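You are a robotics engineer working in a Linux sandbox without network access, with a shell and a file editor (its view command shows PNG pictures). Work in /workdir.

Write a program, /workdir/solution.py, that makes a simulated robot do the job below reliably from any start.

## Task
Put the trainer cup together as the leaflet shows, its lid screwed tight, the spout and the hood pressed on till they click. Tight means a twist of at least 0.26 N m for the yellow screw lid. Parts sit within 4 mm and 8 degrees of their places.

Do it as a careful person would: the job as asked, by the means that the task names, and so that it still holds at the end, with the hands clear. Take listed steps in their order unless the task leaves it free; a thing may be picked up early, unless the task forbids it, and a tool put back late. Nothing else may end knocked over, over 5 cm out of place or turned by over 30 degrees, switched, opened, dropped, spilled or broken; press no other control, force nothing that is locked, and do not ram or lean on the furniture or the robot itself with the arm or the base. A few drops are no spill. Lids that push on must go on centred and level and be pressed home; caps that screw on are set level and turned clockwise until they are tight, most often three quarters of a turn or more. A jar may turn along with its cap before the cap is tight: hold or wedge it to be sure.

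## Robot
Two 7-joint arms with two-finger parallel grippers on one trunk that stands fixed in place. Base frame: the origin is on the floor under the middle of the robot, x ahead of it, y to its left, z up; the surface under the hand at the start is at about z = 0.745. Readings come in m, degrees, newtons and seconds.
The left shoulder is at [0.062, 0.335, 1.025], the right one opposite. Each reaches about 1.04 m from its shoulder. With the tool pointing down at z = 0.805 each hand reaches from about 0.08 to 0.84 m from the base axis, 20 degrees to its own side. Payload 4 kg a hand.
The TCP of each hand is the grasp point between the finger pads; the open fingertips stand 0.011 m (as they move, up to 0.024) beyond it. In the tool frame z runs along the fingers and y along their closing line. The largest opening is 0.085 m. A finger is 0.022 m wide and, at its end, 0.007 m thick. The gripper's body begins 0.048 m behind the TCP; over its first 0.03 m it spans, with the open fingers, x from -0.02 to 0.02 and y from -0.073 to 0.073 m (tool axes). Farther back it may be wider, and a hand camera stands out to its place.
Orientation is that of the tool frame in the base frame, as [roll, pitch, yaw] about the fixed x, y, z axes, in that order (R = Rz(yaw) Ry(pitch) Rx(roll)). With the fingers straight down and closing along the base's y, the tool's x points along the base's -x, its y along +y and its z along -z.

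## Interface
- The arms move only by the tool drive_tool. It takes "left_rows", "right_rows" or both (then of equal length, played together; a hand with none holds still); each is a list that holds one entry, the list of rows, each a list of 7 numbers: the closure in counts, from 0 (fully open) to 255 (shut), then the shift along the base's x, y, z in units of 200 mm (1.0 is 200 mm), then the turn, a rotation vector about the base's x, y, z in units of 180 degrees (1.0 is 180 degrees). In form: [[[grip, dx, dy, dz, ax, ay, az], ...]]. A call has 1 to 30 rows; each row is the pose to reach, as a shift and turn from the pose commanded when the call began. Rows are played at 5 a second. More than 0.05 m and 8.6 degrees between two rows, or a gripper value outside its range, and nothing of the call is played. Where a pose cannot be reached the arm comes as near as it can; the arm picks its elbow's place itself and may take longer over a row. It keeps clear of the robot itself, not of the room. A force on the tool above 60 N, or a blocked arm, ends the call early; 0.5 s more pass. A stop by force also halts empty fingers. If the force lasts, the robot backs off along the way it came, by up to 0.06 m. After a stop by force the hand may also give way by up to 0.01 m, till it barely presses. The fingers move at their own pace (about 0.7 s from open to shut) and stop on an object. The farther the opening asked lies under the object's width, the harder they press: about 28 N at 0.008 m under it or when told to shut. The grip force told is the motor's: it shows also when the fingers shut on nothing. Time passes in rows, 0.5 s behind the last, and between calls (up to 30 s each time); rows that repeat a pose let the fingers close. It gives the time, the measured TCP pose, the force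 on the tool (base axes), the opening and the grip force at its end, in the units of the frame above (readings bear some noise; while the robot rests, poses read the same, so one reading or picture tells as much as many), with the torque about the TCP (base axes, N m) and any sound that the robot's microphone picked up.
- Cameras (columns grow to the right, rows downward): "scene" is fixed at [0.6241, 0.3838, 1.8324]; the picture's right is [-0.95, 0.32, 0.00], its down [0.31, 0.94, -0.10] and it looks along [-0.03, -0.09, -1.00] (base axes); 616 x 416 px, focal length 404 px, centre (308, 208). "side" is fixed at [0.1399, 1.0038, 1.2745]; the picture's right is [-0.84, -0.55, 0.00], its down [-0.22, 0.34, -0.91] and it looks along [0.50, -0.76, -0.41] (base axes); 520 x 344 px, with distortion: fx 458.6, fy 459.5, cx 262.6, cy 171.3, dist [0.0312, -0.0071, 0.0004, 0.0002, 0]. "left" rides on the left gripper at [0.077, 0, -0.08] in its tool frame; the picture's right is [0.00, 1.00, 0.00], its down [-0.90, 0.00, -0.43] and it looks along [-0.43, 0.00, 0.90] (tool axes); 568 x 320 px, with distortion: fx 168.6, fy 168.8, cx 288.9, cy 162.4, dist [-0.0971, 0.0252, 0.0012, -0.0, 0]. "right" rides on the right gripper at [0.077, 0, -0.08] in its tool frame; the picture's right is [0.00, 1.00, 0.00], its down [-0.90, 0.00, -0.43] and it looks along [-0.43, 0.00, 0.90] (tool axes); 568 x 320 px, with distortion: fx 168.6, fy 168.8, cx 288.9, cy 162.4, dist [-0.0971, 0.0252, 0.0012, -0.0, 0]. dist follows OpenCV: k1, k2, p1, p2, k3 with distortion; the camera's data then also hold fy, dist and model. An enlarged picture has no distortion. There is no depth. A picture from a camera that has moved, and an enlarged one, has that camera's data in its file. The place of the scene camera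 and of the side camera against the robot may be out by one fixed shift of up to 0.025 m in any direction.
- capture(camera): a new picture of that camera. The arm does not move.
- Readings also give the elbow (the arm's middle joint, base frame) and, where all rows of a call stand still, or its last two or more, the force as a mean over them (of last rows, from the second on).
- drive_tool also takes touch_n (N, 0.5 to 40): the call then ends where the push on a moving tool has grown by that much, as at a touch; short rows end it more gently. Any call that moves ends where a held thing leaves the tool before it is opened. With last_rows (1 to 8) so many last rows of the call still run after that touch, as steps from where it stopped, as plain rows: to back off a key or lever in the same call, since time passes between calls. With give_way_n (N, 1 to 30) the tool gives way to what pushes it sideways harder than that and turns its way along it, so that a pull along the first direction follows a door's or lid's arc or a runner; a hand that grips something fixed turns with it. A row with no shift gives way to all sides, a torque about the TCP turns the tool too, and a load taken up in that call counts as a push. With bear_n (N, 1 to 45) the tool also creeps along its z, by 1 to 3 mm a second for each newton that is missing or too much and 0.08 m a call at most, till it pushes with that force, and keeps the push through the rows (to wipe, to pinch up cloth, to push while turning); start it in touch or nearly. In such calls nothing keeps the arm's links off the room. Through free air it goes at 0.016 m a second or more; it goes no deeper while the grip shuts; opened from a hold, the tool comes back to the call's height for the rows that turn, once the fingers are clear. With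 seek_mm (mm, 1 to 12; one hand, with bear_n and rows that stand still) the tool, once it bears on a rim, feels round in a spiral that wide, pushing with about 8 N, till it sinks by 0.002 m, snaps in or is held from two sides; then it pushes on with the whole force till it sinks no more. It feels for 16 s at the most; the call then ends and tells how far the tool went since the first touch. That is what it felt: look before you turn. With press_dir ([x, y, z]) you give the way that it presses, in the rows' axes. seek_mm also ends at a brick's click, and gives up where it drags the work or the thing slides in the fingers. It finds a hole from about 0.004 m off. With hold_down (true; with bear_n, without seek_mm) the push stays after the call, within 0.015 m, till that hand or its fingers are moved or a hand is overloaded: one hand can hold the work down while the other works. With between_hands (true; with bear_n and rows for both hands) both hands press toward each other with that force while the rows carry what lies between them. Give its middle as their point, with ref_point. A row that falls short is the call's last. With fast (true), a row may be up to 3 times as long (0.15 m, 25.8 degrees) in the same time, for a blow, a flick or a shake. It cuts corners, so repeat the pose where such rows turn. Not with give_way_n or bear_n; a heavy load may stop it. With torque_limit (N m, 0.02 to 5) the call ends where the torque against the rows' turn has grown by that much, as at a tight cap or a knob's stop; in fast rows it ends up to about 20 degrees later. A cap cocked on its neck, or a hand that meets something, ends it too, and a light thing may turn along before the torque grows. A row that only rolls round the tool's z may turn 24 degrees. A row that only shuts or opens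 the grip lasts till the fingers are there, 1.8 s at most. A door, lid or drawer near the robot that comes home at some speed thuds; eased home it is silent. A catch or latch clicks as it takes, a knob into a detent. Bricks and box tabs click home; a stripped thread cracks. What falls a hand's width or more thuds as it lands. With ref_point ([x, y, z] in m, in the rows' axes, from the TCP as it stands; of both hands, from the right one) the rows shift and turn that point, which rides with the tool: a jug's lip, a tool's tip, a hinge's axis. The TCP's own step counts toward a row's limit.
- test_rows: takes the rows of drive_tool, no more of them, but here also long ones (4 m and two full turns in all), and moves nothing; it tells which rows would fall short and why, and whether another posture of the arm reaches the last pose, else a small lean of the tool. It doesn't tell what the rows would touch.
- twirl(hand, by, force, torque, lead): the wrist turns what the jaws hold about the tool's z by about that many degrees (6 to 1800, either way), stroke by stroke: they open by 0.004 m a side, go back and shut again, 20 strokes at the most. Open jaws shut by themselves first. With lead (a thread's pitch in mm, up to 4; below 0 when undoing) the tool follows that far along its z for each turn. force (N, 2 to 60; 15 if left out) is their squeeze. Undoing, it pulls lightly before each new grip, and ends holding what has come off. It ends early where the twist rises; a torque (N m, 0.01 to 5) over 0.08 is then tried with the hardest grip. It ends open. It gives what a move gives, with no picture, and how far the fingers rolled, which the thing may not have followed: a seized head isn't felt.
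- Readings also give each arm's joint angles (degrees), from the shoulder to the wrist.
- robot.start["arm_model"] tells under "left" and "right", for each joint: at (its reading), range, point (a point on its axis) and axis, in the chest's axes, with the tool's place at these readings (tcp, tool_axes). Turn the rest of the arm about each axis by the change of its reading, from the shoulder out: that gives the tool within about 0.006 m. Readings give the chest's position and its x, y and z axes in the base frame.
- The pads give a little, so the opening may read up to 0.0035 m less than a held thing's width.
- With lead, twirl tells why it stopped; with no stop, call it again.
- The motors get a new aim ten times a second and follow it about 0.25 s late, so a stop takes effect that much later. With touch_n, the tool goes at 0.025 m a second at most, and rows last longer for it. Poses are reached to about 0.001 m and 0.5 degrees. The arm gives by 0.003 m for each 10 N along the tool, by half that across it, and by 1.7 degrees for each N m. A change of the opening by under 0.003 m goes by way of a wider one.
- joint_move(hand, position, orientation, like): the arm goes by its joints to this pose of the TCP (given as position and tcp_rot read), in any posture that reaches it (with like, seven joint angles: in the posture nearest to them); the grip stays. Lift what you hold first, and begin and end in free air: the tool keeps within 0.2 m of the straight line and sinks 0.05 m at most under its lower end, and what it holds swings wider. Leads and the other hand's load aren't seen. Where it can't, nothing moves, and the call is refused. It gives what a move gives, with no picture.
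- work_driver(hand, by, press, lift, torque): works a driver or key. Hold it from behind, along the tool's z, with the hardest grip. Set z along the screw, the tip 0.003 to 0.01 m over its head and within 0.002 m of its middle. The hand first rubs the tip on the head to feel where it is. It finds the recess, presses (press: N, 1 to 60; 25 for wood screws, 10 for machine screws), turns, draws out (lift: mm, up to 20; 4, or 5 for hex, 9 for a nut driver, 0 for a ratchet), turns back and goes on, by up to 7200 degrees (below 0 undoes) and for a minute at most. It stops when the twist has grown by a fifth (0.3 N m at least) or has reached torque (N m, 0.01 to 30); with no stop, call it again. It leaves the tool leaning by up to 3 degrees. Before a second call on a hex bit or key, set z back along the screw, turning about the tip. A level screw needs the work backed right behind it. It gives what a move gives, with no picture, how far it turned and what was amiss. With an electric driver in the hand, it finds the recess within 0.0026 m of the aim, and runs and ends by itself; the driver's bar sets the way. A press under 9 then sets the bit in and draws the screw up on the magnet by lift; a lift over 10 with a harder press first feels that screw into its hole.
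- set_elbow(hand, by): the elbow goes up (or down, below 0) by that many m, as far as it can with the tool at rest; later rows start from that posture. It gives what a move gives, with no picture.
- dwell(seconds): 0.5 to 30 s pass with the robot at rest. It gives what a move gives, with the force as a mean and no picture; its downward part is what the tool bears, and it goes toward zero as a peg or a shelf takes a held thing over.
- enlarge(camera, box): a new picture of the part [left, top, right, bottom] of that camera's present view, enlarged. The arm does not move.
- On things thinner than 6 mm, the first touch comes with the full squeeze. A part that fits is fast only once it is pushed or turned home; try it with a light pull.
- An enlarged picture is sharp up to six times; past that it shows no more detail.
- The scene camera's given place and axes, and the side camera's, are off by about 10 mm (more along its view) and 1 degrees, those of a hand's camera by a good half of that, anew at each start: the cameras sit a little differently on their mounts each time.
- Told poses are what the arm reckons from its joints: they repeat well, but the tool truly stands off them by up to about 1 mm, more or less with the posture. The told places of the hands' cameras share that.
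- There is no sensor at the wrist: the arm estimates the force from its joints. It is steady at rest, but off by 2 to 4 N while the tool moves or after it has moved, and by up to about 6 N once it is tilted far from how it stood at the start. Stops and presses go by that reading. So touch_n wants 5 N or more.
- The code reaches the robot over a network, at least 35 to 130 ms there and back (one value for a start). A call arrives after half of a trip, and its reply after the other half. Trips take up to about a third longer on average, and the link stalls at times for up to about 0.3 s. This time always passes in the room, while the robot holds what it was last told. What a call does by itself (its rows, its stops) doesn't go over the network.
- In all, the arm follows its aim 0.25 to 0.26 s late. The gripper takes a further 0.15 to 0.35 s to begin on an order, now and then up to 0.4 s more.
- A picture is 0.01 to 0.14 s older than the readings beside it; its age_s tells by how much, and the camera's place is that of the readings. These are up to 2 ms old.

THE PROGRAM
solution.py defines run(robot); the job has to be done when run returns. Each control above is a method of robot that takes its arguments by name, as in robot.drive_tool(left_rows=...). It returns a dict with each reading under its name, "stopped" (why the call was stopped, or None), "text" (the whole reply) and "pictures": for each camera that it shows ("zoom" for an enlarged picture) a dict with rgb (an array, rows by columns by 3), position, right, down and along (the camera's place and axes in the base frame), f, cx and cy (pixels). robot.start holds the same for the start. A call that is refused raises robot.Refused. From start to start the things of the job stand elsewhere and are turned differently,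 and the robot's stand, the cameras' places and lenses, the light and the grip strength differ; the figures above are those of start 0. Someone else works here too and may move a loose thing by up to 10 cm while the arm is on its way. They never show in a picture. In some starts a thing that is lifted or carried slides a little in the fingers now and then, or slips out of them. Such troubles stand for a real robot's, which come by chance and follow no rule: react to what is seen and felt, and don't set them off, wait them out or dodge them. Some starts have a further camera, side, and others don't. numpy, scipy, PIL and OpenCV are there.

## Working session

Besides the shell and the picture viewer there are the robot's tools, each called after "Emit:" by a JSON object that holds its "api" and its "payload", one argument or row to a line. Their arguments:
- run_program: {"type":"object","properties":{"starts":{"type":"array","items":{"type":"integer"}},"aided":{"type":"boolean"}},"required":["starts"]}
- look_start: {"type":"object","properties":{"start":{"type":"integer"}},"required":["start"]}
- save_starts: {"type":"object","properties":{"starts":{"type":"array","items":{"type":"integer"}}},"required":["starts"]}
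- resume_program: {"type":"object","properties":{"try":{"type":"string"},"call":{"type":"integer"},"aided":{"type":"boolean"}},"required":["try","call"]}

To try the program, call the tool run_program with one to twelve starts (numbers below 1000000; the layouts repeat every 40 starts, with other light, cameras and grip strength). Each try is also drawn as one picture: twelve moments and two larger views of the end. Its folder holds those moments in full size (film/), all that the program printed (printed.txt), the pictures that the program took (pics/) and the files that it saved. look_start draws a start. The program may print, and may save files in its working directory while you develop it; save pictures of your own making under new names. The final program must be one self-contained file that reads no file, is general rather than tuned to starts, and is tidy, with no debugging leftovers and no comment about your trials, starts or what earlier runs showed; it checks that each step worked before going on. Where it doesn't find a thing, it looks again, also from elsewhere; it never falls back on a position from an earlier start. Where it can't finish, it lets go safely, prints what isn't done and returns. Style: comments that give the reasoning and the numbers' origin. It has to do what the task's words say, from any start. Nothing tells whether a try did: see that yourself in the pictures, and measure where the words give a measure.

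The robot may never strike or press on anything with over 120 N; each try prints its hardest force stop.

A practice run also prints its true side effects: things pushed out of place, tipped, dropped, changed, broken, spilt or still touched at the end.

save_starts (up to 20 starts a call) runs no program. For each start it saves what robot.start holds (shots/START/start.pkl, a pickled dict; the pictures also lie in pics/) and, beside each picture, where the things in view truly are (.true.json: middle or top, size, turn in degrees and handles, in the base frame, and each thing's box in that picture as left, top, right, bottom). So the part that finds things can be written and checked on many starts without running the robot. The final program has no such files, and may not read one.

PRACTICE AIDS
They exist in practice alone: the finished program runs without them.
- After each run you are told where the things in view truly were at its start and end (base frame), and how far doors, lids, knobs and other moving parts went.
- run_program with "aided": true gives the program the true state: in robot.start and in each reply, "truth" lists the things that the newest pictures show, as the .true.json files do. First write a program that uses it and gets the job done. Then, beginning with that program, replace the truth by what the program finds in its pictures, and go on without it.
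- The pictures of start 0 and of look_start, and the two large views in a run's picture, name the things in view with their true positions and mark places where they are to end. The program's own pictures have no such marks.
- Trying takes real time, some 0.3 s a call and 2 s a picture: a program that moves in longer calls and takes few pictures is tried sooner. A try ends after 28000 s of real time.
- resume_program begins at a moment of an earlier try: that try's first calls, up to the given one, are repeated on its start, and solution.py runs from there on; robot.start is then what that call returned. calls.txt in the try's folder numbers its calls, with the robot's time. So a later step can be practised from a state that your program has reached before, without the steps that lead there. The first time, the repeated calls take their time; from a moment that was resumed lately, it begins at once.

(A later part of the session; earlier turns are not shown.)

```bash
cd /workdir && cat dev/p4_job.py
```

```text
# ---------------------------------------------------------------- the job

# Places and bearings of the left camera that take in the table from 0.39 m above it. The last
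# one looks across the front strip, and its other bearing shows up the camera's mounting error.
SURVEY = [((0.64, 0.55), 30), ((0.64, 0.32), 0), ((0.64, 0.10), -30), ((0.46, 0.06), -90)]
WIDER = [((0.70, 0.70), 45), ((0.42, 0.50), 90), ((0.72, 0.32), 0), ((0.70, -0.08), -40), ((0.40, -0.05), -90)]
# The right hand waits beyond the table's things, or stands by, nearly level, with its elbow out.
PARKED = pose((0.32, -0.35, 1.0), tool_axes(30)), [0, 5, 0, 120, 0, 60, 30]
STANDBY = pose((0.40, -0.05, 1.0), tool_axes(90, 80)), [-35, 80, -70, 125, 60, -15, 45]
# From this posture the left arm reaches the whole table with its joints far from their ends.
READY = pose((0.48, 0.40, 1.04), tool_axes(10)), [-10, 15, 0, 95, 0, 70, 0]
MATE = {RING: CUP, BASKET: CUP, STRAW: BASKET, SEAL: BASKET, LID: CUP, SPOUT: LID, HOOD: LID}
PITCH, TURNS = 4, 540               # the lid's thread: mm a turn, and degrees down to its seat
TIGHT = 0.26                        # N m, from the task
PLAY = 14 * MM                      # how much wider than a part the fingers stand round it
LEAFLET = np.array([np.cos(np.radians(36)), 0, -np.sin(np.radians(36))])    # it leans back so far


def grip_pose(part, bearing, tilt=0):
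    """The TCP's pose with the part's axis 8 mm inside the pads, and their end at part.tips."""
    T = part.place()
    axes = turn(-righting(T)) @ tool_axes(bearing, tilt)
    height = part.tips + 8 * MM * np.cos(np.radians(tilt)) + 6 * MM * abs(np.sin(np.radians(tilt)))
    return pose(carry(T, UP * height) - axes[:, 2] * (fingertip(part.width) - 8 * MM), axes)


def held_spread(part):
    """The pads fix a part along their closing line; across it, it may slide and swing."""
    return spread((4, 0.4, 4), (1.5 if part in (SEAL, RING) else 0.6, 6, 6 if part is RING else 0))


def stack():
    return [part for part in PARTS if part is CUP or part.carrier is CUP]


def stack_top():
    return max(carry(part.place(), part.points)[:, 2].max() for part in stack())


def askew():
    """Degrees by which the handles are off square to the bear, which lies toward the cup's -y."""
    return wrap(heading(RING.place()[:3, 0]) - heading(CUP.place()[:3, 0]), 180)


class Job:
    def __init__(self, robot):
        self.robot, self.left, self.right = robot, Arm(robot, "left"), Arm(robot, "right")
        self.left.other, self.right.other = self.right, self.left
        self.fixtures = []          # columns that are not parts: the straw's peg
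        self.views = []             # the first survey
        self.sightings = []         # the parts in it
        self.site = None            # where the cup is put together
        self.watching = False       # whether the right hand is beside the cup
        self.origin = None          # where the part in the left hand was taken from
        self.turned = 0             # degrees that the lid has been turned
        self.tight = False

    # ------------------------------------------------------------ getting about

    def columns(self, without=None):
        return self.fixtures + [column(carry(part.place(), piece)) for part in PARTS for piece in part.pieces
                                if part.known and part is not without and part.carrier is not self.left]

    def right_columns(self):
        """The right hand, from its fingers to its wrist, while it is low over the table."""
        sizes = [(0, 0.05, 0.03), (0.08, 0.08, 0.12), (0.16, 0.055, 0.09), (0.24, 0.05, 0.06), (0.32, 0.06, 0.08)]
        places = [carry(self.right.goal, -back * UP) for back, _, _ in sizes]
        return [[x, y, radius, z + above] for (x, y, z), (_, radius, above) in zip(places, sizes) if self.watching]

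    def travel(self, target, rest=2):
        """Empty, the left hand keeps above any loose part; a load it carries low, in case it slips."""
        floor = TABLE + (RIM if self.left.load() else 0.10)
        self.left.travel(target, self.columns() + self.right_columns(), floor, rest)

    def withdraw(self):
        """Takes the empty left hand straight up and away, and its arm into its best posture."""
        left = self.left
        left.aim(left.pose)
        high = moved(left.goal, UP * max(READY[0][2, 3] - left.goal[2, 3], 0))
        left.drive(moved(left.goal, UP * 0.02), step=0.01)
        left.drive(moved(high, left.shortfall(high)))
        left.swing(*READY)

    def park_right(self):
        if self.watching:
            self.right.travel(STANDBY[0], self.columns(), TABLE, rest=0)
            self.watching = False
            self.right.swing(*PARKED)

    def hold_pose(self, back=0.0):
        """The right hand round the cup, its fingers midway up the gaps inside the handles."""
        across = 90 + (wrap(heading(RING.place()[:3, 0]), 180) if RING.carrier is CUP else 0)
        axes = tool_axes(across, 80)    # 10 degrees down keeps the wrist off the table
        return pose(CUP.position() + UP * 63 * MM - axes[:, 2] * (6 * MM + back), axes)

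    def watch(self):
        """Brings the right camera to where it sees the whole cup from the side."""
        if not self.watching:
            self.right.swing(*STANDBY)
            self.watching = True
        target = self.hold_pose(back=0.10)
        if distance(target[:3, 3], self.right.position()) > 0.01:
            self.right.set_fingers(CUP.radius * 2 + 10 * MM, wait=False)
            self.right.travel(target, self.columns(), TABLE, rest=3)

    def over_cup(self, bearing, rest=2):
        self.travel(pose([*CUP.position()[:2], stack_top() + 0.045], tool_axes(bearing)), rest)

    # ------------------------------------------------------------ finding things

    def survey(self, places):
        views = []
        for (x, y), bearing in places:
            axes = tool_axes(bearing, 8)
            self.travel(pose((x, y, TABLE + 0.39) - axes @ self.left.mount[:3, 3], axes), rest=3)
            views += [self.left.look(), self.left.look(np.array([x - 0.03, y, TABLE]), 0.22)]
        return views

    def calibrate(self, sightings):
        """Parts on a table of known height, seen from several sides, tell how the camera sits."""
        parts = dict.fromkeys(part for _, part in sightings)
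        for part in parts:
            ground(part, *(0, 0) * (part is CUP))
        unknown = {part: spread((15, 15, 0.3)) if part is CUP else table_spread(part) for part in parts}
        return fit(sightings, {self.left.camera: spread(5, 0.5), **unknown})

    def explore(self):
        self.right.swing(*PARKED)
        self.left.swing(*READY)
        self.views = self.survey(SURVEY)
        self.left.camera.balance(self.views)
        found = [part for part in PARTS if part is not STRAW and locate(part, self.views)]
        if len(found) < 3:
            raise Trouble("the parts are not on the table")
        self.sightings = [sighting for part in found for sighting in in_sight(self.views, part)]
        self.calibrate(self.sightings)
        for part in PARTS:
            if not part.known and not locate(part, self.views):
                self.search(part)
        self.fixtures = [[*STRAW.position()[:2], 4 * MM, TABLE + 0.04]]

    def search(self, part):
        """Looks for a part from above its last place, and then over the whole table."""
        x, y = part.position()[:2]
        nearby = [((x + 0.12, y + 0.03), 15), ((x + 0.06, y - 0.08), -45)] if part.known else []
        self.park_right()
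        for places in (nearby, WIDER, SURVEY):
            if places and locate(part, self.survey(places)):
                return
        raise Trouble(f"the {part.name} is nowhere to be seen")

    def close_up(self, part):
        return self.left.look(part.middle(), np.hypot(part.radius, part.height / 2) + 8 * MM)

    def measure(self, part, reaches=(8, 4, 2, 1)):
        """A close look at a part that stands free. False if it is not where it was."""
        before, loose = part.pose, part.carrier is None
        if loose:
            ground(part)
        if fit([(self.close_up(part), part)], {part: table_spread(part) if loose else spread(3, 5)}, reaches)[0] < 0.5:
            part.pose = before
            return False
        if loose:
            ground(part, 0, TRAY)
        return True

    def glance(self, around):
        """A wide look for things near a place that someone has moved. Returns the view."""
        view = self.left.look()
        for part in PARTS:
            if part.carrier is None and part is not STRAW and distance(part.position(), around) < 0.25:
                before = part.pose
                if locate(part, [view], near=before[:3, 3]) and distance(part.position(), before[:3, 3]) < 0.012:
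                    part.pose = before
        return view

    # ------------------------------------------------------------ picking up

    def rims(self, view, around):
        """Columns along the trays' rims near a place: where the wood ends at something pale."""
        grid = level_grid(around[:2] - 0.06, around[:2] + 0.06, 2 * MM, TABLE + RIM * 0.7)
        coloured = np.any([view.mask(part) for part in PARTS if part is not STRAW], 0)
        pale = ~view.wood() & ~grown(coloured, 3) & (view.rgb.min(-1) > 0.25 * np.median(view.rgb))
        pale = cv2.morphologyEx(np.uint8(view.at(pale, grid) > 0.5), cv2.MORPH_OPEN, np.ones((3, 3)))
        wood = cv2.morphologyEx(np.uint8(view.at(view.wood(), grid) > 0.5), cv2.MORPH_OPEN, np.ones((3, 3)))
        return [[x, y, 1.5 * MM, TABLE + RIM] for x, y, _ in grid[(pale > 0) & grown(wood, 3)][::2]]

    def plan_grip(self, part, extra=(), blocked=()):
        """The grip with the most room round the hand; tilted only as far as the reach demands."""
        columns = self.columns(without=part)[len(self.fixtures) * (part is STRAW):] + list(extra)
        if part is RING:
            columns += [column(carry(part.place(), piece)) for piece in part.pieces[1:]]
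        columns = [c for c in columns if distance(c, part.position()) < 0.25]
        behind = np.array([part.position()[0] + 0.035, 0, TABLE])       # the leaflet may begin here
        points, outward = hand_points(part.width + PLAY), heading(part.position() - self.left.shoulder)
        best = (-np.inf, None)
        for tilt in (0, 10, 20, 30, 40, 50):
            for bearing in outward + np.arange(-120, 121, 10):
                grip = grip_pose(part, bearing, tilt)
                if self.left.reaches(grip, moved(grip, UP * 0.09)):
                    hand = carry(grip, points)
                    room = min(np.maximum(*gaps(hand, columns)).min(initial=0.012),
                               ((behind - hand[points[:, 2] < -0.045]) @ LEAFLET).min())
                    failed = sum(abs(wrap(bearing - b, 180)) < 35 for b in blocked)
                    score = room / MM - 0.2 * tilt - 0.02 * abs(bearing - outward) - 15 * failed
                    best = max(best, (score, grip), key=lambda choice: choice[0])
        if best[1] is None:
            raise Trouble(f"the {part.name} is out of reach")
        return best[1]

    def pick(self, part):
        left, blocked = self.left, []
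        for _ in range(6):
            grip = self.plan_grip(part)
            crowded = np.maximum(*gaps(carry(grip, hand_points(OPEN)), self.right_columns())).min(initial=1) < 0.04
            if crowded and part.carrier is None:
                self.park_right()
            left.set_fingers(part.width + PLAY, wait=False)
            self.travel(moved(grip, UP * 0.09))
            before = part.position()
            view = self.glance(before)
            left.aim(left.pose)
            if distance(part.position(), before) > 0.02:
                continue
            if not self.measure(part):
                self.search(part)
                continue
            grip = self.plan_grip(part, self.rims(view, part.position()) if part.tips < RIM else [], blocked)
            if abs(wrap(bearing_of(grip) - left.bearing)) > 25:
                self.travel(moved(grip, UP * 0.09), rest=0)
            left.move(moved(grip, UP * 0.07), moved(grip, UP * (part.height - part.tips + 8 * MM)), step=0.03)
            if left.drive(grip, step=5 * MM, rest=2, touch_n=6):
                blocked.append(bearing_of(grip))
            elif self.close_on(part):
                return
            left.move(moved(left.goal, UP * 0.06), step=0.025)
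        raise Trouble(f"the {part.name} could not be picked up")

    def close_on(self, part):
        """A last look, since the part may have been moved; then the fingers shut and lift it."""
        left = self.left
        if not self.measure(part, (6, 3, 1.5, 1)):
            return False
        axis = left.pose[:3, :3].T @ part.place()[:3, 2]
        wanted = grip_pose(part, bearing_of(left.pose), np.degrees(np.arctan2(axis[0], -axis[2])))
        error = wanted[:3, 3] - left.position()
        if np.linalg.norm(error) > 8 * MM:
            return False
        if np.linalg.norm(error) > 1.2 * MM:
            left.drive(moved(left.goal, error), step=5 * MM, rest=1, touch_n=6)
        left.set_fingers(part.width - 10 * MM)      # 8 mm under the width is the full squeeze
        if not left.holds(part):
            left.set_fingers(part.width + PLAY)
            return False
        if part.carrier is None:
            self.origin = part.position()
        part.put(part.place(), left)
        part.pose = moved(part.pose, (0, -carry(part.pose, part.pivot)[1], 0))      # the pads centre it
        left.move(moved(left.goal, UP * (0.05 if part is STRAW else 0.02)), step=0.012)
        return True

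    # ------------------------------------------------------------ putting down

    def upright(self, part, foot, bearing):
        """The left hand's pose, with that bearing, that stands the held part upright on `foot`."""
        T = moved(self.left.pose, vector=righting(part.place()))
        T = moved(T, vector=UP * (bearing - bearing_of(T)))
        return moved(T, foot - carry(T, part.pose[:3, 3]))

    def choose_bearing(self, part, foot):
        """The fingers should close about along y, which the camera at the side judges worst."""
        bearings = np.arange(-165, 150, 15)
        if part is RING:    # its handles go along x, square to the bear
            level = moved(self.left.pose, vector=righting(part.place()))
            bearing = bearing_of(level) - heading(level[:3, :3] @ part.pose[:3, 0])
            bearings = wrap(bearing + np.array([0, 180]) + 10) - 10
        cost = [np.linalg.norm(self.left.shortfall(self.upright(part, foot, b))) / MM * 20
                + abs(wrap(b, 180)) + abs(b) / 6 for b in bearings]
        return bearings[np.argmin(cost)]

    def release(self, part, carrier=None):
        self.left.set_fingers(part.width + PLAY)
        part.put(part.place(), carrier)

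    def stand(self, part, foot):
        """Stands the held part on the table."""
< truncated lines 288-299 >
... right hand to come in from the right."""
        grid = level_grid((0.10, -0.05), (0.65, 0.50), 4 * MM, TABLE)
        wood = np.any([view.at(view.wood(), grid) > 0.5 for view in self.views], 0)
        wood = cv2.morphologyEx(np.uint8(wood), cv2.MORPH_CLOSE, np.ones((3, 3)))
        room = cv2.distanceTransform(np.pad(wood, 1), cv2.DIST_L2, 5)[1:-1, 1:-1] * 4 * MM
        for x, y, radius, _ in self.columns(without=CUP):
            room = np.minimum(room, np.hypot(grid[..., 0] - x, np.minimum(grid[..., 1] - y, 0)) - radius)
        x, y = grid[..., 0], grid[..., 1]
        score = np.minimum(room, 0.12) - 0.1 * np.abs(y - 0.21)
        score[(x < 0.275) | (x > 0.48) | (y < 0.15) | (y > 0.28)] = -1      # where both arms work well
        best = np.unravel_index(score.argmax(), score.shape)
        if room[best] < 0.045:
            raise Trouble("there is no free place for the cup")
        return grid[best]

    def place_cup(self):
        """Stands the cup on its site, and sets both cameras by it."""
        left, right = self.left, self.right
        if CUP.carrier is left or self.site is None or distance(CUP.position(), self.site) > 0.02:
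            if CUP.carrier is not left:
                self.pick(CUP)
            self.site = self.choose_site()
            self.stand(CUP, self.site)
        sightings = [sighting for sighting in self.sightings if sighting[1] is not CUP]
        for bearing in (-100, 80):
            self.over_cup(bearing, rest=3)
            sightings.append((left.look(CUP.middle(), 0.07), CUP))
        if fit(sightings[-1:], {CUP: table_spread(CUP)})[0] < 0.5 or min(self.calibrate(sightings)[-2:]) < 0.5:
            raise Trouble("the cup is not where it was put")
        CUP.put(pose([*CUP.position()[:2], TABLE]))
        self.watch()
        right.camera.balance([right.look()])
        if fit([(right.look(CUP.middle(), 0.075), CUP)], {right.camera: spread(5, 0.5)}, (12, 6, 3, 1.5, 1))[0] < 0.5:
            raise Trouble("the right camera does not see the cup")

    def bear_angle(self):
        """Degrees from the cup's -y side to the bear on its label, or None if that is not in view."""
        view = self.right.look(CUP.middle(), 0.07)
        if fit([(view, CUP)], {CUP: spread((2, 1, 0))})[0] < 0.4:
            raise Trouble("the cup is not where it was")
        # The bear is 60 degrees wide and 22 to 54 mm up; it fills 0.3 of this patch.
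        angle, height = np.meshgrid(np.radians(np.arange(-60, 61)), np.arange(20, 56) * MM)
        surface = np.dstack([CUP.radius * np.sin(angle), -CUP.radius * np.cos(angle), height]) + CUP.position()
        brown = view.at(view.chroma()[..., 0] > 0.3, surface) > 0.5
        if brown.mean() < 0.02:
            return None
        middle = np.degrees(angle[brown].mean())
        return middle + np.sign(middle) * 100 * max(0.26 - brown.mean(), 0)     # part may be round the side

    def face_bear(self):
        """Turns the bear to the right camera, so that the right hand can get between the handles."""
        left = self.left
        for _ in range(7):
            angle = self.bear_angle()
            if angle is not None and abs(angle) < 4:
                return
            angle = 150 if angle is None else angle
            grip = grip_pose(CUP, angle / 2 - 10)
            left.set_fingers(CUP.width + PLAY, wait=False)
            if left.pose[2, 3] > grip[2, 3] + 0.01:
                self.over_cup(bearing_of(grip), rest=0)
                if left.drive(grip, step=5 * MM, rest=1, touch_n=6):
                    raise Trouble("the left hand cannot get round the cup")
            else:
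                left.roll(bearing_of(grip) - left.bearing)
            left.set_fingers(CUP.width - 10 * MM)
            left.roll(-angle)
            left.set_fingers(CUP.width + PLAY)
        raise Trouble("the cup's bear label was not found")

    def read_cup_turn(self):
        angle = self.bear_angle()
        if angle is None or abs(angle) > (45 if RING.carrier is CUP else 15):
            raise Trouble("the cup has turned")
        CUP.put(pose(CUP.position(), turn(UP * angle)))

    # ------------------------------------------------------------ joining a part to the cup

    def compare(self, part, limits):
        """Fits the part and the cup in both cameras at once, so that the cameras' errors cancel."""
        cameras = [self.left.camera, self.right.camera]
        before = {body: body.pose for body in (*cameras, CUP, part)}
        foot = part.position()
        low, high = TABLE + 0.045, max(foot[2] + min(part.height, 0.06), stack_top()) + 0.01
        views = [self.right.look(np.append(foot[:2], (low + high) / 2), max((high - low) / 2, 0.045)),
                 self.left.look((part.middle() * 2 + CUP.middle()) / 3, max(part.radius + 0.025, 0.055))]
        sightings = [(view, p) for p in [part] + [p for p in stack() if p not in (part, STRAW)] for view in views]
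        unknown = {part: limits, CUP: spread((3, 3, 0)), **{camera: spread(0.4, 0.15) for camera in cameras}}
        for reaches in ((8, 4, 2, 1), (20, 14, 10, 7, 4, 2, 1)):
            shares = fit(sightings, unknown, reaches)
            seen = max(shares[:2]) > 0.6 and shares[2] > 0.4
            for body in cameras if seen else before:
                body.pose = before[body]
            if seen:
                break
        return seen

    def seat_height(self, part):
        return part.seat + (PITCH * MM * max(TURNS - self.turned, 0) / 360 if part is LID else 0)

    def seat(self, part):
        """Where the part's foot comes to rest when it is put on."""
        return np.append(MATE[part].position()[:2], TABLE + self.seat_height(part))

    def offer(self, part, nudge):
        """Lines the held part up above its seat and lowers it. True if it went all the way."""
        left = self.left
        lift = UP * (stack_top() + 0.008 - self.seat(part)[2] - (0.048 if part is RING else 0))
        bearing = self.choose_bearing(part, self.seat(part))
        # It comes in higher at first, as it may have slid down in the fingers.
        self.travel(self.upright(part, self.seat(part) + lift + UP * 0.012, bearing), rest=3)
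        self.watch()
        if part is RING:
            self.read_cup_turn()
        for look in range(5):
            if not self.compare(part, held_spread(part)):
                raise Trouble(f"the {part.name} or the cup is not where it should be")
            left.aim(left.pose)
            if part is RING:
                bearing -= askew()
            off, tilt = distance(part.position(), self.seat(part) + nudge), lean(part.place())
            left.move(self.upright(part, self.seat(part) + lift + nudge, bearing), step=0.01, rest=2)
            if look and off < 2 * MM and tilt < 2:
                break
        home = self.upright(part, self.seat(part) + nudge, bearing)
        left.clicked = False
        left.drive(moved(home, -UP * 4 * MM), step=5 * MM, touch_n=6)
        if not left.holds(part):
            raise Trouble(f"the {part.name} has left the fingers")
        # The fingers may meet the flange before the straw or the seal is down; those then drop in.
        return left.pose[2, 3] - home[2, 3] < {STRAW: 8, SEAL: 4, SPOUT: 4, HOOD: 4}.get(part, 2.5) * MM

    def press(self):
        """Presses harder and harder, till the part clicks."""
        left = self.left
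        for force in (12, 20, 28):
            if not left.clicked:
                left.drive(left.goal, rest=4, bear_n=force)
        left.drive(left.pose)
        return left.clicked

    def sits(self, part):
        """Whether the part, let go, is in its place: well within the task's 4 mm and 8 degrees."""
        self.over_cup(self.left.bearing)
        self.watch()
        if part in (RING, LID):
            self.read_cup_turn()
        tilt = 0.5 if part is STRAW else 2.5     # only the straw's top shows, and its collar lies flat
        seen = self.compare(part, spread((2, 1.2, 3), (tilt, tilt, 6 if part is RING else 0)))
        miss = part.position() - self.seat(part)
        return (seen and np.hypot(*miss[:2]) < 3 * MM and abs(miss[2]) < 2.5 * MM and lean(part.place()) < 4
                and (part is not RING or abs(askew()) < 5))

    def join(self, part):
        if part.carrier is CUP and self.sits(part):
            return
        if part.carrier is not self.left:
            self.pick(part)
        for nudge in (0, 1.2, -1.2, 2.4, -2.4):     # along y, which the cameras judge worst
            if self.offer(part, np.array([0, nudge * MM, 0])) and (part not in (SPOUT, HOOD) or self.press()):
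                break
        else:
            raise Trouble(f"the {part.name} does not go on")
        self.release(part, CUP)
        if not self.sits(part):
            raise Trouble(f"the {part.name} does not sit right")

    # ------------------------------------------------------------ screwing the lid on

    def let_cup_go(self):
        if self.right.closure == 255:
            self.right.set_fingers(CUP.radius * 2 + 10 * MM)
            self.right.move(moved(self.right.goal, -0.10 * self.right.goal[:3, 2]), step=0.02, rest=2)

    def hold_cup(self):
        right = self.right
        right.move(self.hold_pose(back=0.04), step=0.02)
        if right.drive(self.hold_pose(), step=5 * MM, rest=1, touch_n=8):
            right.move(self.hold_pose(back=0.10), step=0.02)
            raise Trouble("the right hand cannot get round the cup")
        right.set_fingers(0)
        if abs(right.reading("opening") - 2 * CUP.radius) > 3.5 * MM:
            raise Trouble("the right hand has not got hold of the cup")

    def run_down(self):
        """Spins the lid down its thread, to 15 degrees before the seat."""
        left = self.left
        while self.turned < TURNS - 20:
            reply = left.call("twirl", hand="left", by=TURNS - 15 - self.turned, force=20, torque=TIGHT, lead=PITCH)
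            self.turned += reply["fingers rolled"]
            left.aim(left.pose)
            left.bearing = wrap(left.bearing + 10) - 10
            if reply["fingers rolled"] < 5:
                raise Trouble("the lid has jammed on its thread")
        if left.bearing < -60:
            left.roll(-left.bearing)

    def twist(self):
        """The torque between the hands, with some offset. One reading is 0.1 N m off, so it takes five."""
        readings = [self.left.call("dwell", seconds=0.5) for _ in range(5)]
        return np.mean([reply["left_torque"][2] - reply["right_torque"][2] for reply in readings]) / 2

    def tighten(self):
        """Turns on in steps that add 0.2 N m at most, till the twist is surely enough.

        A weak grip lets the cup slip not far above that, so the hand also presses it on the table.
        """
        left = self.left
        left.set_fingers(0)
        slack, twists = [self.twist()], []
        while left.bearing > -150 and np.sum(np.greater(twists, 0.2)) < 7:
            left.move(moved(left.goal, vector=-5 * UP), bear_n=7)
            self.turned += 5
            if self.turned < TURNS:
                slack.append(self.twist())
                continue
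            twists.append(self.twist() - np.mean(slack))
            # The twist only grows, so the mean of the last few may stand in, with less margin.
            if any(np.mean(twists[-k:]) > TIGHT + 0.15 / k for k in range(1, len(twists) + 1)):
                return True
        return False

    def screw(self):
        left = self.left
        if not self.tight:
            self.over_cup(135, rest=0)      # from here the wrist has the longest way clockwise
            self.watch()
            self.read_cup_turn()
            if not self.compare(LID, spread((1, 1, 2))):
                raise Trouble("the cup is not where it was")
            self.hold_cup()
            left.set_fingers(LID.width + PLAY, wait=False)
            if left.drive(grip_pose(LID, 135), step=5 * MM, rest=1, touch_n=6):
                raise Trouble("the left hand cannot get round the lid")
            self.run_down()
            self.tight = self.tighten()
            LID.pose = pose([*LID.pose[:2, 3], LID.seat])
            left.set_fingers(LID.width + PLAY)
            self.let_cup_go()
            self.withdraw()
        if not self.tight:
            raise Trouble("the lid does not get tight")
        if not self.sits(LID):
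            raise Trouble("the lid is tight but not down on its seat")

    # ------------------------------------------------------------ the order of work

    def recover(self):
        """After a mishap: frees the hands, and looks where the cup is now."""
        left, part = self.left, self.left.load()
        left.aim(left.pose)
        self.right.aim(self.right.pose)
        if part and not left.holds(part):
            part.put(pose([*part.position()[:2], TABLE]))
        elif part:
            left.drive(moved(left.goal, UP * 0.02), step=0.01)
            self.stand(part, self.origin)
        elif left.closure > 255 * (1 - left.reading("opening") / OPEN) + 10:
            left.set_fingers(left.reading("opening") + PLAY)
        self.let_cup_go()
        self.withdraw()
        if self.site is not None and CUP.carrier is None:
            x, y = CUP.position()[:2]
            before = CUP.pose
            if locate(CUP, self.survey([((x + 0.14, y + 0.03), 0)]), near=(x, y)) and distance(CUP.position(), (x, y)) > 0.005:
                before = pose([*CUP.position()[:2], TABLE], before[:3, :3])
            CUP.pose = before

    def steps(self):
        steps = [("finding the parts", self.explore), ("standing the cup", self.place_cup), ("turning the cup", self.face_bear)]
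        for part in PARTS[1:]:
            steps.append((f"the {part.name}", lambda part=part: self.join(part)))
            if part is LID:
                steps.append(("tightening the lid", self.screw))
        return steps

    def work(self):
        """Takes each step, up to four times. Returns the names of the steps that are not done."""
        steps = self.steps()
        for index, (name, step) in enumerate(steps):
            for attempt in range(4):
                try:
                    if attempt:
                        self.recover()
                        if name == "the handle ring" and RING.carrier is None:
                            self.watch()
                            self.face_bear()
                    step()
                    break
                except (Trouble, self.robot.Refused) as trouble:
                    print(f"{name}: {trouble}")
            else:
                return [name for name, _ in steps[index:]]
        return []


def run(robot):
    job = Job(robot)
    left_over = job.work()
    try:
        job.recover() if left_over else job.withdraw()
        job.park_right()
    except (Trouble, robot.Refused) as trouble:
        print("Clearing the hands:", trouble)
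    print("Not done: " + ", ".join(left_over) if left_over else "The trainer cup is together.")
```

```bash
cd /workdir && sed -n 284,302p dev/p4_job.py; cat dev/trace.py; cat dev/build.sh; ls runs | tail -40
```

```text
        part.put(part.place(), carrier)

    def stand(self, part, foot):
        """Stands the held part on the table."""
        left, bearing = self.left, self.choose_bearing(part, foot)
        self.travel(self.upright(part, foot + UP * (0.06 if part is STRAW else 0.03), bearing))
        fit([(self.close_up(part), part)], {part: held_spread(part)})
        left.move(self.upright(part, foot + UP * (0.05 if part is STRAW else 0.015), bearing))
        left.drive(self.upright(part, foot - UP * 0.01, bearing), step=4 * MM, touch_n=6)
        self.release(part)
        part.put(moved(part.place(), UP * (foot[2] - part.position()[2]), righting(part.place())))

    # ------------------------------------------------------------ the cup

    def choose_site(self):
        """Bare wood near the robot, with room for the right hand to come in from the right."""
        grid = level_grid((0.10, -0.05), (0.65, 0.50), 4 * MM, TABLE)
        wood = np.any([view.at(view.wood(), grid) > 0.5 for view in self.views], 0)
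        wood = cv2.morphologyEx(np.uint8(wood), cv2.MORPH_CLOSE, np.ones((3, 3)))


# ================================================================ DEV TRACE (not in the final file)
import pickle as _pk, time as _tm, traceback as _tb, os as _os
_N={'cup':'blue trainer cup','handle ring':'orange handle ring','fruit basket':'green fruit basket','straw':'white inner straw','seal ring':'pink seal ring','screw lid':'yellow screw lid','spout':'teal spout','hood':'purple hood'}
_T={}; _S={'clock':0,'n':0,'depth':0,'fits':0}; _LOG=open('trace.txt','w'); _FITS=[]
np.set_printoptions(precision=1,suppress=True,linewidth=220)
def _log(*a): print('%6.1f #%-3d'%(_S['clock'],_S['n']),' '*_S['depth'],*a,file=_LOG,flush=True)
def _nm(x):
    if isinstance(x,Part): return x.name
    if isinstance(x,np.ndarray): return str((x[:3,3]*1000).round())+' b%.0f'%bearing_of(x)+' t%.0f'%(180-lean(x)) if x.shape==(4,4) else str(x*1000)
    return repr(x)[:40]
class _Robot:
    def __init__(s,r): s._r=r; s.start=r.start; s.Refused=r.Refused
    def __getattr__(s,k):
        def f(**kw):
            try: r=getattr(s._r,k)(**kw)
            except s._r.Refused as e: _log('REFUSED',k,e); raise
            _S['n']+=1; _S['clock']=r.get('clock',_S['clock'])
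            for t in r.get('truth') or []: _T[t['name']]=dict(t,n=_S['n'])
            notes=[l[:150] for l in r['text'].split('\n') if not l.startswith(('clock','left_','right_','chest','left joints allow','right joints allow','taken','stopped'))]
            if k!='enlarge' and k!='dwell':
                h='left' if 'left_rows' in kw or kw.get('hand')=='left' else 'right'
                _log('.',k[:5],h[0],len(kw.get(h+'_rows',[[]])[0]),{a:b for a,b in kw.items() if a in('touch_n','bear_n','torque_limit')} or '',np.array(r[h+'_position'])*1000,'o%.1f g%.0f'%(r[h+'_opening']*1000,r[h+'_gripper_force']),'F',np.array(r[h+'_ft_force']),'q',np.array(r[h+'_joint angles']).round().astype(int),(r['stopped'] or '')[:90],notes or '')
            return r
        return f
def _err(p):
    t=_T.get(_N[p.name])
    if t is None or t['n']<_S['n']-5: return ''
    return 'err%s tilt %.1f/%s'%((p.middle()-t['centre'])*1000,lean(p.place()),t['tilt'])+(' yaw %.1f/%s'%(heading(p.place()[:3,0]),t['yaw']) if p in (RING,CUP) else '')
def _overlay(view,parts):
    im=np.clip(view.rgb,0,255).astype('u1').copy()
    for part in parts:
        p,uv,n=view.outline(part); o,seen=view.edges(part,uv,n,4)
        for q,a,s in zip(uv,o,seen):
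            cv2.circle(im,tuple(map(int,q*8)),8,(0,255,0) if s and abs(a)<1.2 else (255,255,0) if s and abs(a)<2.5 else (255,0,0),-1,cv2.LINE_AA,3)
    return im
_fit=fit
def fit(sightings,unknown,reaches=(8,4,2,1)):
    if _S.get('quiet'): return _fit(sightings,unknown,reaches)
    shares=_fit(sightings,unknown,reaches); _S['fits']+=1
    views=list(dict.fromkeys(v for v,_ in sightings))
    _log('FIT',_S['fits'],' '.join('%s%.2f'%(p.name.split()[-1][:2],s) for (v,p),s in zip(sightings,shares)))
    for b in unknown:
        if isinstance(b,Camera): _log('     cam',b.pose[:3,3]*1000,turn_vector(b.pose[:3,:3])*10)
        else: _log('     ',b.name,b.position()*1000,'lean %.1f'%lean(b.place()),_err(b),('held %s %s'%(carry(b.pose,b.pivot)*1000,np.degrees(b.pose[:2,2])) if isinstance(b.carrier,Arm) else ''))
    _os.makedirs('fits',exist_ok=True)
    cv2.imwrite('fits/%03d.jpg'%_S['fits'],np.hstack([cv2.copyMakeBorder(i,0,330-i.shape[0],0,0,0) for i in [_overlay(v,[p for w,p in sightings if w is v]) for v in views]])[...,::-1])
    return shares
_locate=locate
def locate(part,views,*a,**k):
    _S['quiet']=True
    try: r=_locate(part,views,*a,**k)
    finally: _S['quiet']=False
    _log('locate',part.name,r,part.position()*1000,'lean %.0f'%lean(part.place()),_err(part)); return r
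_View=View.__init__
def _vi(s,picture,camera,fingers):
    _View(s,picture,camera,fingers)
    _FITS.append(dict(n=_S['n'],zoom=picture,mount=camera.pose,cast=camera.cast,fingers=fingers,truth=dict(_T),parts={p.name:p.place() for p in PARTS}))
View.__init__=_vi
def _wrap(name):
    f=getattr(Job,name)
    def g(s,*a,**k):
        _log('>',name,*[_nm(x) for x in a if not isinstance(x,(list,View))]); _S['depth']+=1
        try:
            r=f(s,*a,**k)
        except Exception as e:
            _S['depth']-=1; _log('! ',name,repr(e)[:200]); raise
        _S['depth']-=1
        if r is not None and not isinstance(r,(list,View)): _log('<',name,_nm(r))
        return r
    setattr(Job,name,g)
for _k in ('explore','search','pick','plan_grip','close_on','stand','choose_site','bear_angle','offer','press','sits','join','screw','twist','park_right','recover','tighten','place_cup','face_bear','withdraw'):
    if hasattr(Job,_k): _wrap(_k)
_run=run
def run(robot):
    t0=_tm.time()
    try: _run(_Robot(robot))
    except Exception: _log(_tb.format_exc()); print(_tb.format_exc()[-600:])
    _pk.dump(_FITS,open('views.pkl','wb')); print('real %.0f cpu %.0f'%(_tm.time()-t0,_tm.process_time()))
#!/bin/bash
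cd /workdir/dev
if [ "$1" = final ]; then cat p1_vision.py p2_find.py p3_arm.py p4_job.py > ../solution.py
else cat p1_vision.py p2_find.py p3_arm.py p4_job.py trace.py > ../solution.py; fi
python3 -m py_compile ../solution.py && wc -l ../solution.py
014_start1
015_start0
015_start2
015_start3
015_start4
015_start5
015_start6
015_start7
015_start8
016_start1
017_start1
018_start1
019_start41
020_start41
020_start42
020_start43
020_start44
021_start41
021_start42
021_start43
021_start44
021_start45
021_start46
022_start43
023_start81
023_start82
023_start83
023_start84
023_start85
023_start86
024_start43
025_start84
026_start81
026_start82
026_start83
026_start85
026_start87
026_start88
026_start89
026_start90
```

```bash
cd /workdir && grep -v "cam \[" runs/026_start83/trace.txt | cut -c1-230 | awk '/> join hood/{p=1} p' | head -90; cat runs/026_start83/printed.txt; ls runs/026_start83
```

```text
 423.7 #265  > join hood
 423.7 #265   > pick hood
 423.7 #265    > plan_grip hood
 423.7 #265    < plan_grip [626.  77. 784.] b-24 t0
 428.5 #266    . drive l 15  [624.9  76.6 873.6] o67.6 g0 F [1.3 1.  1.7] q [ 19  51 -12  60  10  70  -6]  
 428.5 #267    locate hood True [624.6  77.8 746.4] lean 0 err[-1.4 -0.2 -2.6] tilt 0.0/0
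 428.5 #268    FIT 52 ho0.99
 428.5 #268          hood [625.1  77.8 747.4] lean 0.2 err[-1.  -0.2 -1.6] tilt 0.2/0 
 428.5 #268    > plan_grip hood
 428.5 #268    < plan_grip [625.  78. 783.] b-24 t0
 430.1 #269    . drive l 3  [626.5  77.9 822.4] o67.6 g0 F [1.2 1.2 1.9] q [ 19  54 -11  64  10  63  -6]  
 432.7 #270    . drive l 10 {'touch_n': 6} [626.   77.5 783.2] o67.6 g0 F [0.7 1.  0.8] q [ 19  57 -10  65  11  58  -6]  
 432.7 #270    > close_on hood
 432.7 #271     FIT 53 ho0.88
 432.7 #271           hood [624.6  77.9 748.5] lean 0.1 err[-1.4 -0.1 -0.5] tilt 0.1/0 
 434.2 #272     . drive l 2  [626.   77.5 783.2] o53.6 g30 F [1.  1.2 0.9] q [ 19  57 -10  65  11  58  -6]  
 435.2 #273     . drive l 2  [626.3  77.8 803.5] o53.6 g30 F [ 0.4  1.  -0.4] q [ 19  55 -11  64  10  60  -6]  
 435.2 #273    < close_on True
 435.2 #273   > offer hood [0. 0. 0.]
 439.4 #274    . drive l 18  [298.3 214.4 962.9] o53.6 g30 F [ 1.9  0.5 -0.4] q [ 17   0  -9 123   1  56 -27]  
 439.4 #276    FIT 54 ho0.57 ho0.30 cu0.86 cu0.00 ri0.64 ri0.45 ba0.00 ba0.00 ri0.00 ri0.00 li0.88 li0.98 sp0.94 sp0.00
 439.4 #276          hood [296.7 214.  930.8] lean 3.0 err[-1.1 -0.8  1.8] tilt 3.0/0 held [ 0.5 -0.3 13.1] [ 3.6 -0.6]
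 439.4 #276          cup [295.8 214.7 745. ] lean 0.0 err[-1.2 -1.3  0. ] tilt 0.0/0 yaw 3.4/2.0 
 439.4 #276    FIT 55 ho0.31 ho0.88 cu0.88 cu0.00 ri0.68 ri0.26 ba0.00 ba0.00 ri0.00 ri0.00 li0.86 li0.28 sp0.90 sp0.00
 439.4 #276          hood [295.4 213.8 939.9] lean 18.4 err[-10.8  -1.    9.8] tilt 18.4/0 held [-7.6 -0.1  4.8] [-17.5  -0.6]
 439.4 #276          cup [293.1 215.  745. ] lean 0.0 err[-3.9 -1.   0. ] tilt 0.0/0 yaw 3.4/2.0 
 442.1 #277    . drive l 5  [303.5 215.1 937.6] o53.6 g30 F [1.8 0.6 1.6] q [ 14  16  -7 113  -4  68 -19]  
 442.1 #279    FIT 56 ho0.28 ho0.94 cu0.83 cu0.00 ri0.67 ri0.00 ba0.00 ba0.00 ri0.00 ri0.00 li0.90 li0.60 sp0.68 sp0.00
 442.1 #279          hood [297.6 214.6 927.7] lean 7.7 err[ 0.7 -0.4 23.5] tilt 7.7/18 held [-4.  -0.1 -8. ] [-10.2  -0.7]
 442.1 #279          cup [295.5 215.  745. ] lean 0.0 err[-1.5 -1.   0. ] tilt 0.0/0 yaw 3.4/2.0 
 444.3 #280    . drive l 4  [299.7 215.5 926.7] o53.6 g30 F [0.8 1.5 1.8] q [ 16  11  -8 120  -2  59 -22]  
 444.3 #282    FIT 57 ho0.23 ho0.97 cu0.82 cu0.00 ri0.65 ri0.40 ba0.00 ba0.00 ri0.00 ri0.00 li0.92 li0.69 sp0.43 sp0.00
 444.3 #282          hood [295.7 215.4 917.9] lean 2.7 err[-1.2 -0.7 24.9] tilt 2.7/11 held [ -3.1  -0.2 -10.1] [-7.6 -0.7]
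 444.3 #282          cup [295.8 215.1 745. ] lean 0.0 err[-1.2 -0.9  0. ] tilt 0.0/0 yaw 3.4/2.0 
 446.1 #283    . drive l 3  [299.1 215.9 924.4] o53.6 g30 F [0.5 1.4 0.9] q [ 16  10  -8 122  -2  55 -23]  
 446.1 #285    FIT 58 ho0.15 ho0.97 cu0.83 cu0.00 ri0.65 ri0.47 ba0.00 ba0.00 ri0.00 ri0.00 li0.95 li0.66 sp0.25 sp0.00
 446.1 #285          hood [295.9 215.6 916.5] lean 0.8 err[-1.8 -0.2 25.5] tilt 0.8/8 held [ -2.8  -0.3 -10.5] [-6.9 -0.9]
 446.1 #285          cup [295.6 215.2 745. ] lean 0.0 err[-1.4 -0.8  0. ] tilt 0.0/0 yaw 3.4/2.0 
 447.9 #286    . drive l 3  [297.7 215.  924.1] o53.6 g30 F [1.2 0.7 0.8] q [ 16   9  -8 123  -1  55 -24]  
 449.4 #287    . drive l 10 {'touch_n': 6} [298.9 214.4 913.2] o53.2 g29 F [0.4 0.4 0.6] q [ 17  10  -8 124  -1  52 -24] stopped in row 4 (left hand): the force on the tool changed by as much as was asked; the c 
 449.4 #287   < offer np.False_
 449.4 #287   > offer hood [0.  1.2 0. ]
 451.2 #288    . drive l 6  [296.3 215.4 936.6] o53.2 g29 F [-0.1  0.7  0.3] q [ 17   8  -8 121  -1  58 -24]  
 451.2 #290    FIT 59 ho0.23 ho0.63 cu0.90 cu0.00 ri0.65 ri0.33 ba0.00 ba0.00 ri0.00 ri0.00 li0.86 li0.52 sp0.61 sp0.00
 451.2 #290          hood [293.5 215.8 933.9] lean 3.0 err[-1.7 -0.4 30.9] tilt 3.0/2 held [ -3.9  -0.6 -16. ] [-10.2  -0.9]
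 451.2 #290          cup [294.5 215.7 745. ] lean 0.0 err[-1.5 -0.3  0. ] tilt 0.0/0 yaw 3.4/1.0 
 453.2 #291    . drive l 4  [297.3 216.8 918.4] o53.2 g29 F [1.9 1.4 1.2] q [ 15  12  -7 121  -2  57 -21]  
 453.2 #293    FIT 60 ho0.08 ho0.63 cu0.83 cu0.00 ri0.63 ri0.40 ba0.00 ba0.00 ri0.00 ri0.00 li0.82 li0.55 sp0.00 sp0.00
 453.2 #293          hood [293.8 217.1 915.1] lean 0.6 err[-1.   0.2 30.1] tilt 0.6/1 held [ -4.6  -0.7 -15. ] [-9.8 -0.9]
 453.2 #293          cup [294.6 215.7 745. ] lean 0.0 err[-1.4 -0.3  0. ] tilt 0.0/0 yaw 3.4/1.0 
 455.0 #294    . drive l 3  [297.8 216.1 919.5] o53.2 g29 F [0.9 2.  1.2] q [ 16  12  -8 121  -2  57 -22]  
 456.6 #295    . drive l 10 {'touch_n': 6} [298.  216.1 905.8] o53.2 g29 F [0.5 0.1 2.3] q [ 16  13  -7 123  -1  54 -22] stopped in row 5 (left hand): the force on the tool changed by as much as was asked; the c ['heard: snap']
 456.6 #295   < offer np.False_
 456.6 #295   > offer hood [ 0.  -1.2  0. ]
 458.6 #296    . drive l 7  [295.7 215.6 931.7] o53.2 g29 F [2.2 0.9 0.8] q [ 16  10  -8 120  -2  59 -22]  
 458.6 #298    FIT 61 ho0.22 ho0.46 cu0.65 cu0.00 ri0.09 ri0.00 ba0.00 ba0.00 ri0.00 ri0.00 li0.11 li0.38 sp0.00 sp0.00
 458.6 #298          hood [291.8 215.8 928.2] lean 1.6 err[-1.8 -0.1 30.1] tilt 1.6/1 held [ -5.5  -0.7 -14.6] [-11.7  -1. ]
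 458.6 #298          cup [291.5 215.7 745. ] lean 0.0 err[ -0.5  -0.3 -26. ] tilt 0.0/1 yaw 3.4/1.0 
 458.6 #298    FIT 62 ho0.95 ho0.60 cu0.66 cu0.00 ri0.10 ri0.00 ba0.00 ba0.00 ri0.00 ri0.00 li0.11 li0.44 sp0.00 sp0.00
 458.6 #298          hood [291.5 216.2 898.8] lean 1.6 err[-1.   0.6  0.8] tilt 1.6/1 held [ 0.3 -1.1 14.2] [-9.  -1.8]
 458.6 #298          cup [291.2 215.9 745. ] lean 0.0 err[ -0.8  -0.1 -26. ] tilt 0.0/1 yaw 3.4/1.0 
 461.0 #299    . drive l 4  [294.6 214.1 949.3] o53.2 g29 F [ 0.6  1.5 -0.4] q [ 17   8  -8 119  -1  62 -25]  
 461.0 #301    FIT 63 ho0.99 ho0.27 cu0.60 cu0.00 ri0.02 ri0.28 ba0.00 ba0.00 ri0.00 ri0.00 li0.03 li0.37 sp0.00 sp0.00
 461.0 #301          hood [290.9 215.3 915.4] lean 0.2 err[-1.   0.2 -0.6] tilt 0.2/1 held [ 0.4 -1.3 15. ] [-8.8 -1.7]
 461.0 #301          cup [291.4 215.  745. ] lean 0.0 err[ -1.6  -1.  -43. ] tilt 0.0/1 yaw 3.4/1.0 
 462.8 #302    . drive l 3  [294.3 212.1 949.9] o53.2 g29 F [ 0.4  2.1 -0.2] q [ 17   8  -8 118  -1  62 -25]  
 465.6 #303    . drive l 10 {'touch_n': 6} [294.9 212.2 906.1] o53.2 g29 F [0.3 1.2 0.2] q [ 17  12  -8 123   0  53 -25] stopped in row 10 (left hand): the force on the tool changed by as much as was asked; the  
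 465.6 #303   < offer np.True_
 465.6 #303   > press
 467.2 #304    . drive l 5 {'bear_n': 12} [294.9 212.4 906. ] o53.2 g29 F [ 1.4  0.9 10.3] q [ 17  12  -8 123   0  53 -25]  
 468.8 #305    . drive l 5 {'bear_n': 20} [295.4 212.4 905.8] o53.2 g29 F [ 0.4  2.  18.4] q [ 17  12  -8 123  -1  53 -25]  
 470.4 #306    . drive l 5 {'bear_n': 28} [295.7 212.3 902.8] o53.2 g30 F [ 2.4  3.5 24.5] q [ 17  12  -8 124   0  52 -25]  
 471.2 #307    . drive l 1  [294.  212.4 902.9] o53.2 g29 F [1.9 1.2 2.3] q [ 17  12  -8 124   0  51 -25]  
 471.2 #307   < press False
 471.2 #307   > offer hood [0.  2.4 0. ]
 473.3 #308    . drive l 7  [291.2 213.7 960.7] o53.2 g29 F [ 0.8  1.  -1. ] q [ 17   6  -8 118  -1  64 -25]  
 473.3 #310    FIT 64 ho0.64 ho0.67 cu0.27 cu0.00 ri0.01 ri0.00 ba0.00 ba0.00 ri0.00 ri0.00 li0.00 li0.20 sp0.00 sp0.00
 473.3 #310          hood [289.1 214.8 934.7] lean 2.0 err[0.8 0.5 4.7] tilt 2.0/1 held [ 0.9 -1.1  7.1] [-7.  -0.9]
 473.3 #310          cup [287.4 216.9 745. ] lean 0.0 err[ -1.6   0.9 -58. ] tilt 0.0/1 yaw 3.4/0.0 
 473.3 #310    FIT 65 ho0.61 ho0.65 cu0.29 cu0.00 ri0.00 ri0.33 ba0.00 ba0.00 ri0.00 ri0.00 li0.00 li0.20 sp0.00 sp0.00
 473.3 #310          hood [289.3 214.7 935. ] lean 1.6 err[0.8 0.4 5. ] tilt 1.6/1 held [ 0.9 -1.   6.8] [-7.5 -1. ]
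 473.3 #310          cup [287.5 219.1 745. ] lean 0.0 err[ -1.5   3.1 -58. ] tilt 0.0/1 yaw 3.4/0.0 
 473.3 #310   !  offer Trouble('the hood or the cup is not where it should be')
 473.3 #310  !  join Trouble('the hood or the cup is not where it should be')
 473.3 #310  > recover
 475.4 #311   . drive l 3  [291.6 214.2 980.9] o53.2 g29 F [ 0.5  1.3 -0.9] q [ 16   5  -8 115  -2  69 -24]  
 475.4 #311   > stand hood [624.6  77.9 748.5]
 478.1 #312    . drive l 18  [466.7 150.1 894.2] o53.2 g29 F [2.3 0.7 4.7] q [ 20  34  -5  90   3  66 -27] stopped in row 10 (left hand): the force on the tool passed its limit at 68 N (the reading ['stops so far: 1, the hardest a
 478.1 #312   !  stand Trouble('the left hand was stopped in row 10 (left hand): the force on the tool passed its limit at 68 N (the readings are from after the stop); the commanded pose is now the measured one')
 478.1 #312  !  recover Trouble('the left hand was stopped in row 10 (left hand): the force on the tool passed its limit at 68 N (the readings are from after the stop); the commanded pose is now the measured one')
standing the cup: the cup is not where it was put
the hood: the hood or the cup is not where it should be
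the hood: the left hand was stopped in row 10 (left hand): the force on the tool passed its limit at 68 N (the readings are from after the stop); the commanded pose is now the measured one
the hood: the hood could not be picked up
the hood: the hood could not be picked up
Not done: the hood
real 1619 cpu 27
calls.txt
film
film.png
fits
pics
printed.txt
solution.py
trace.txt
views.pkl
```

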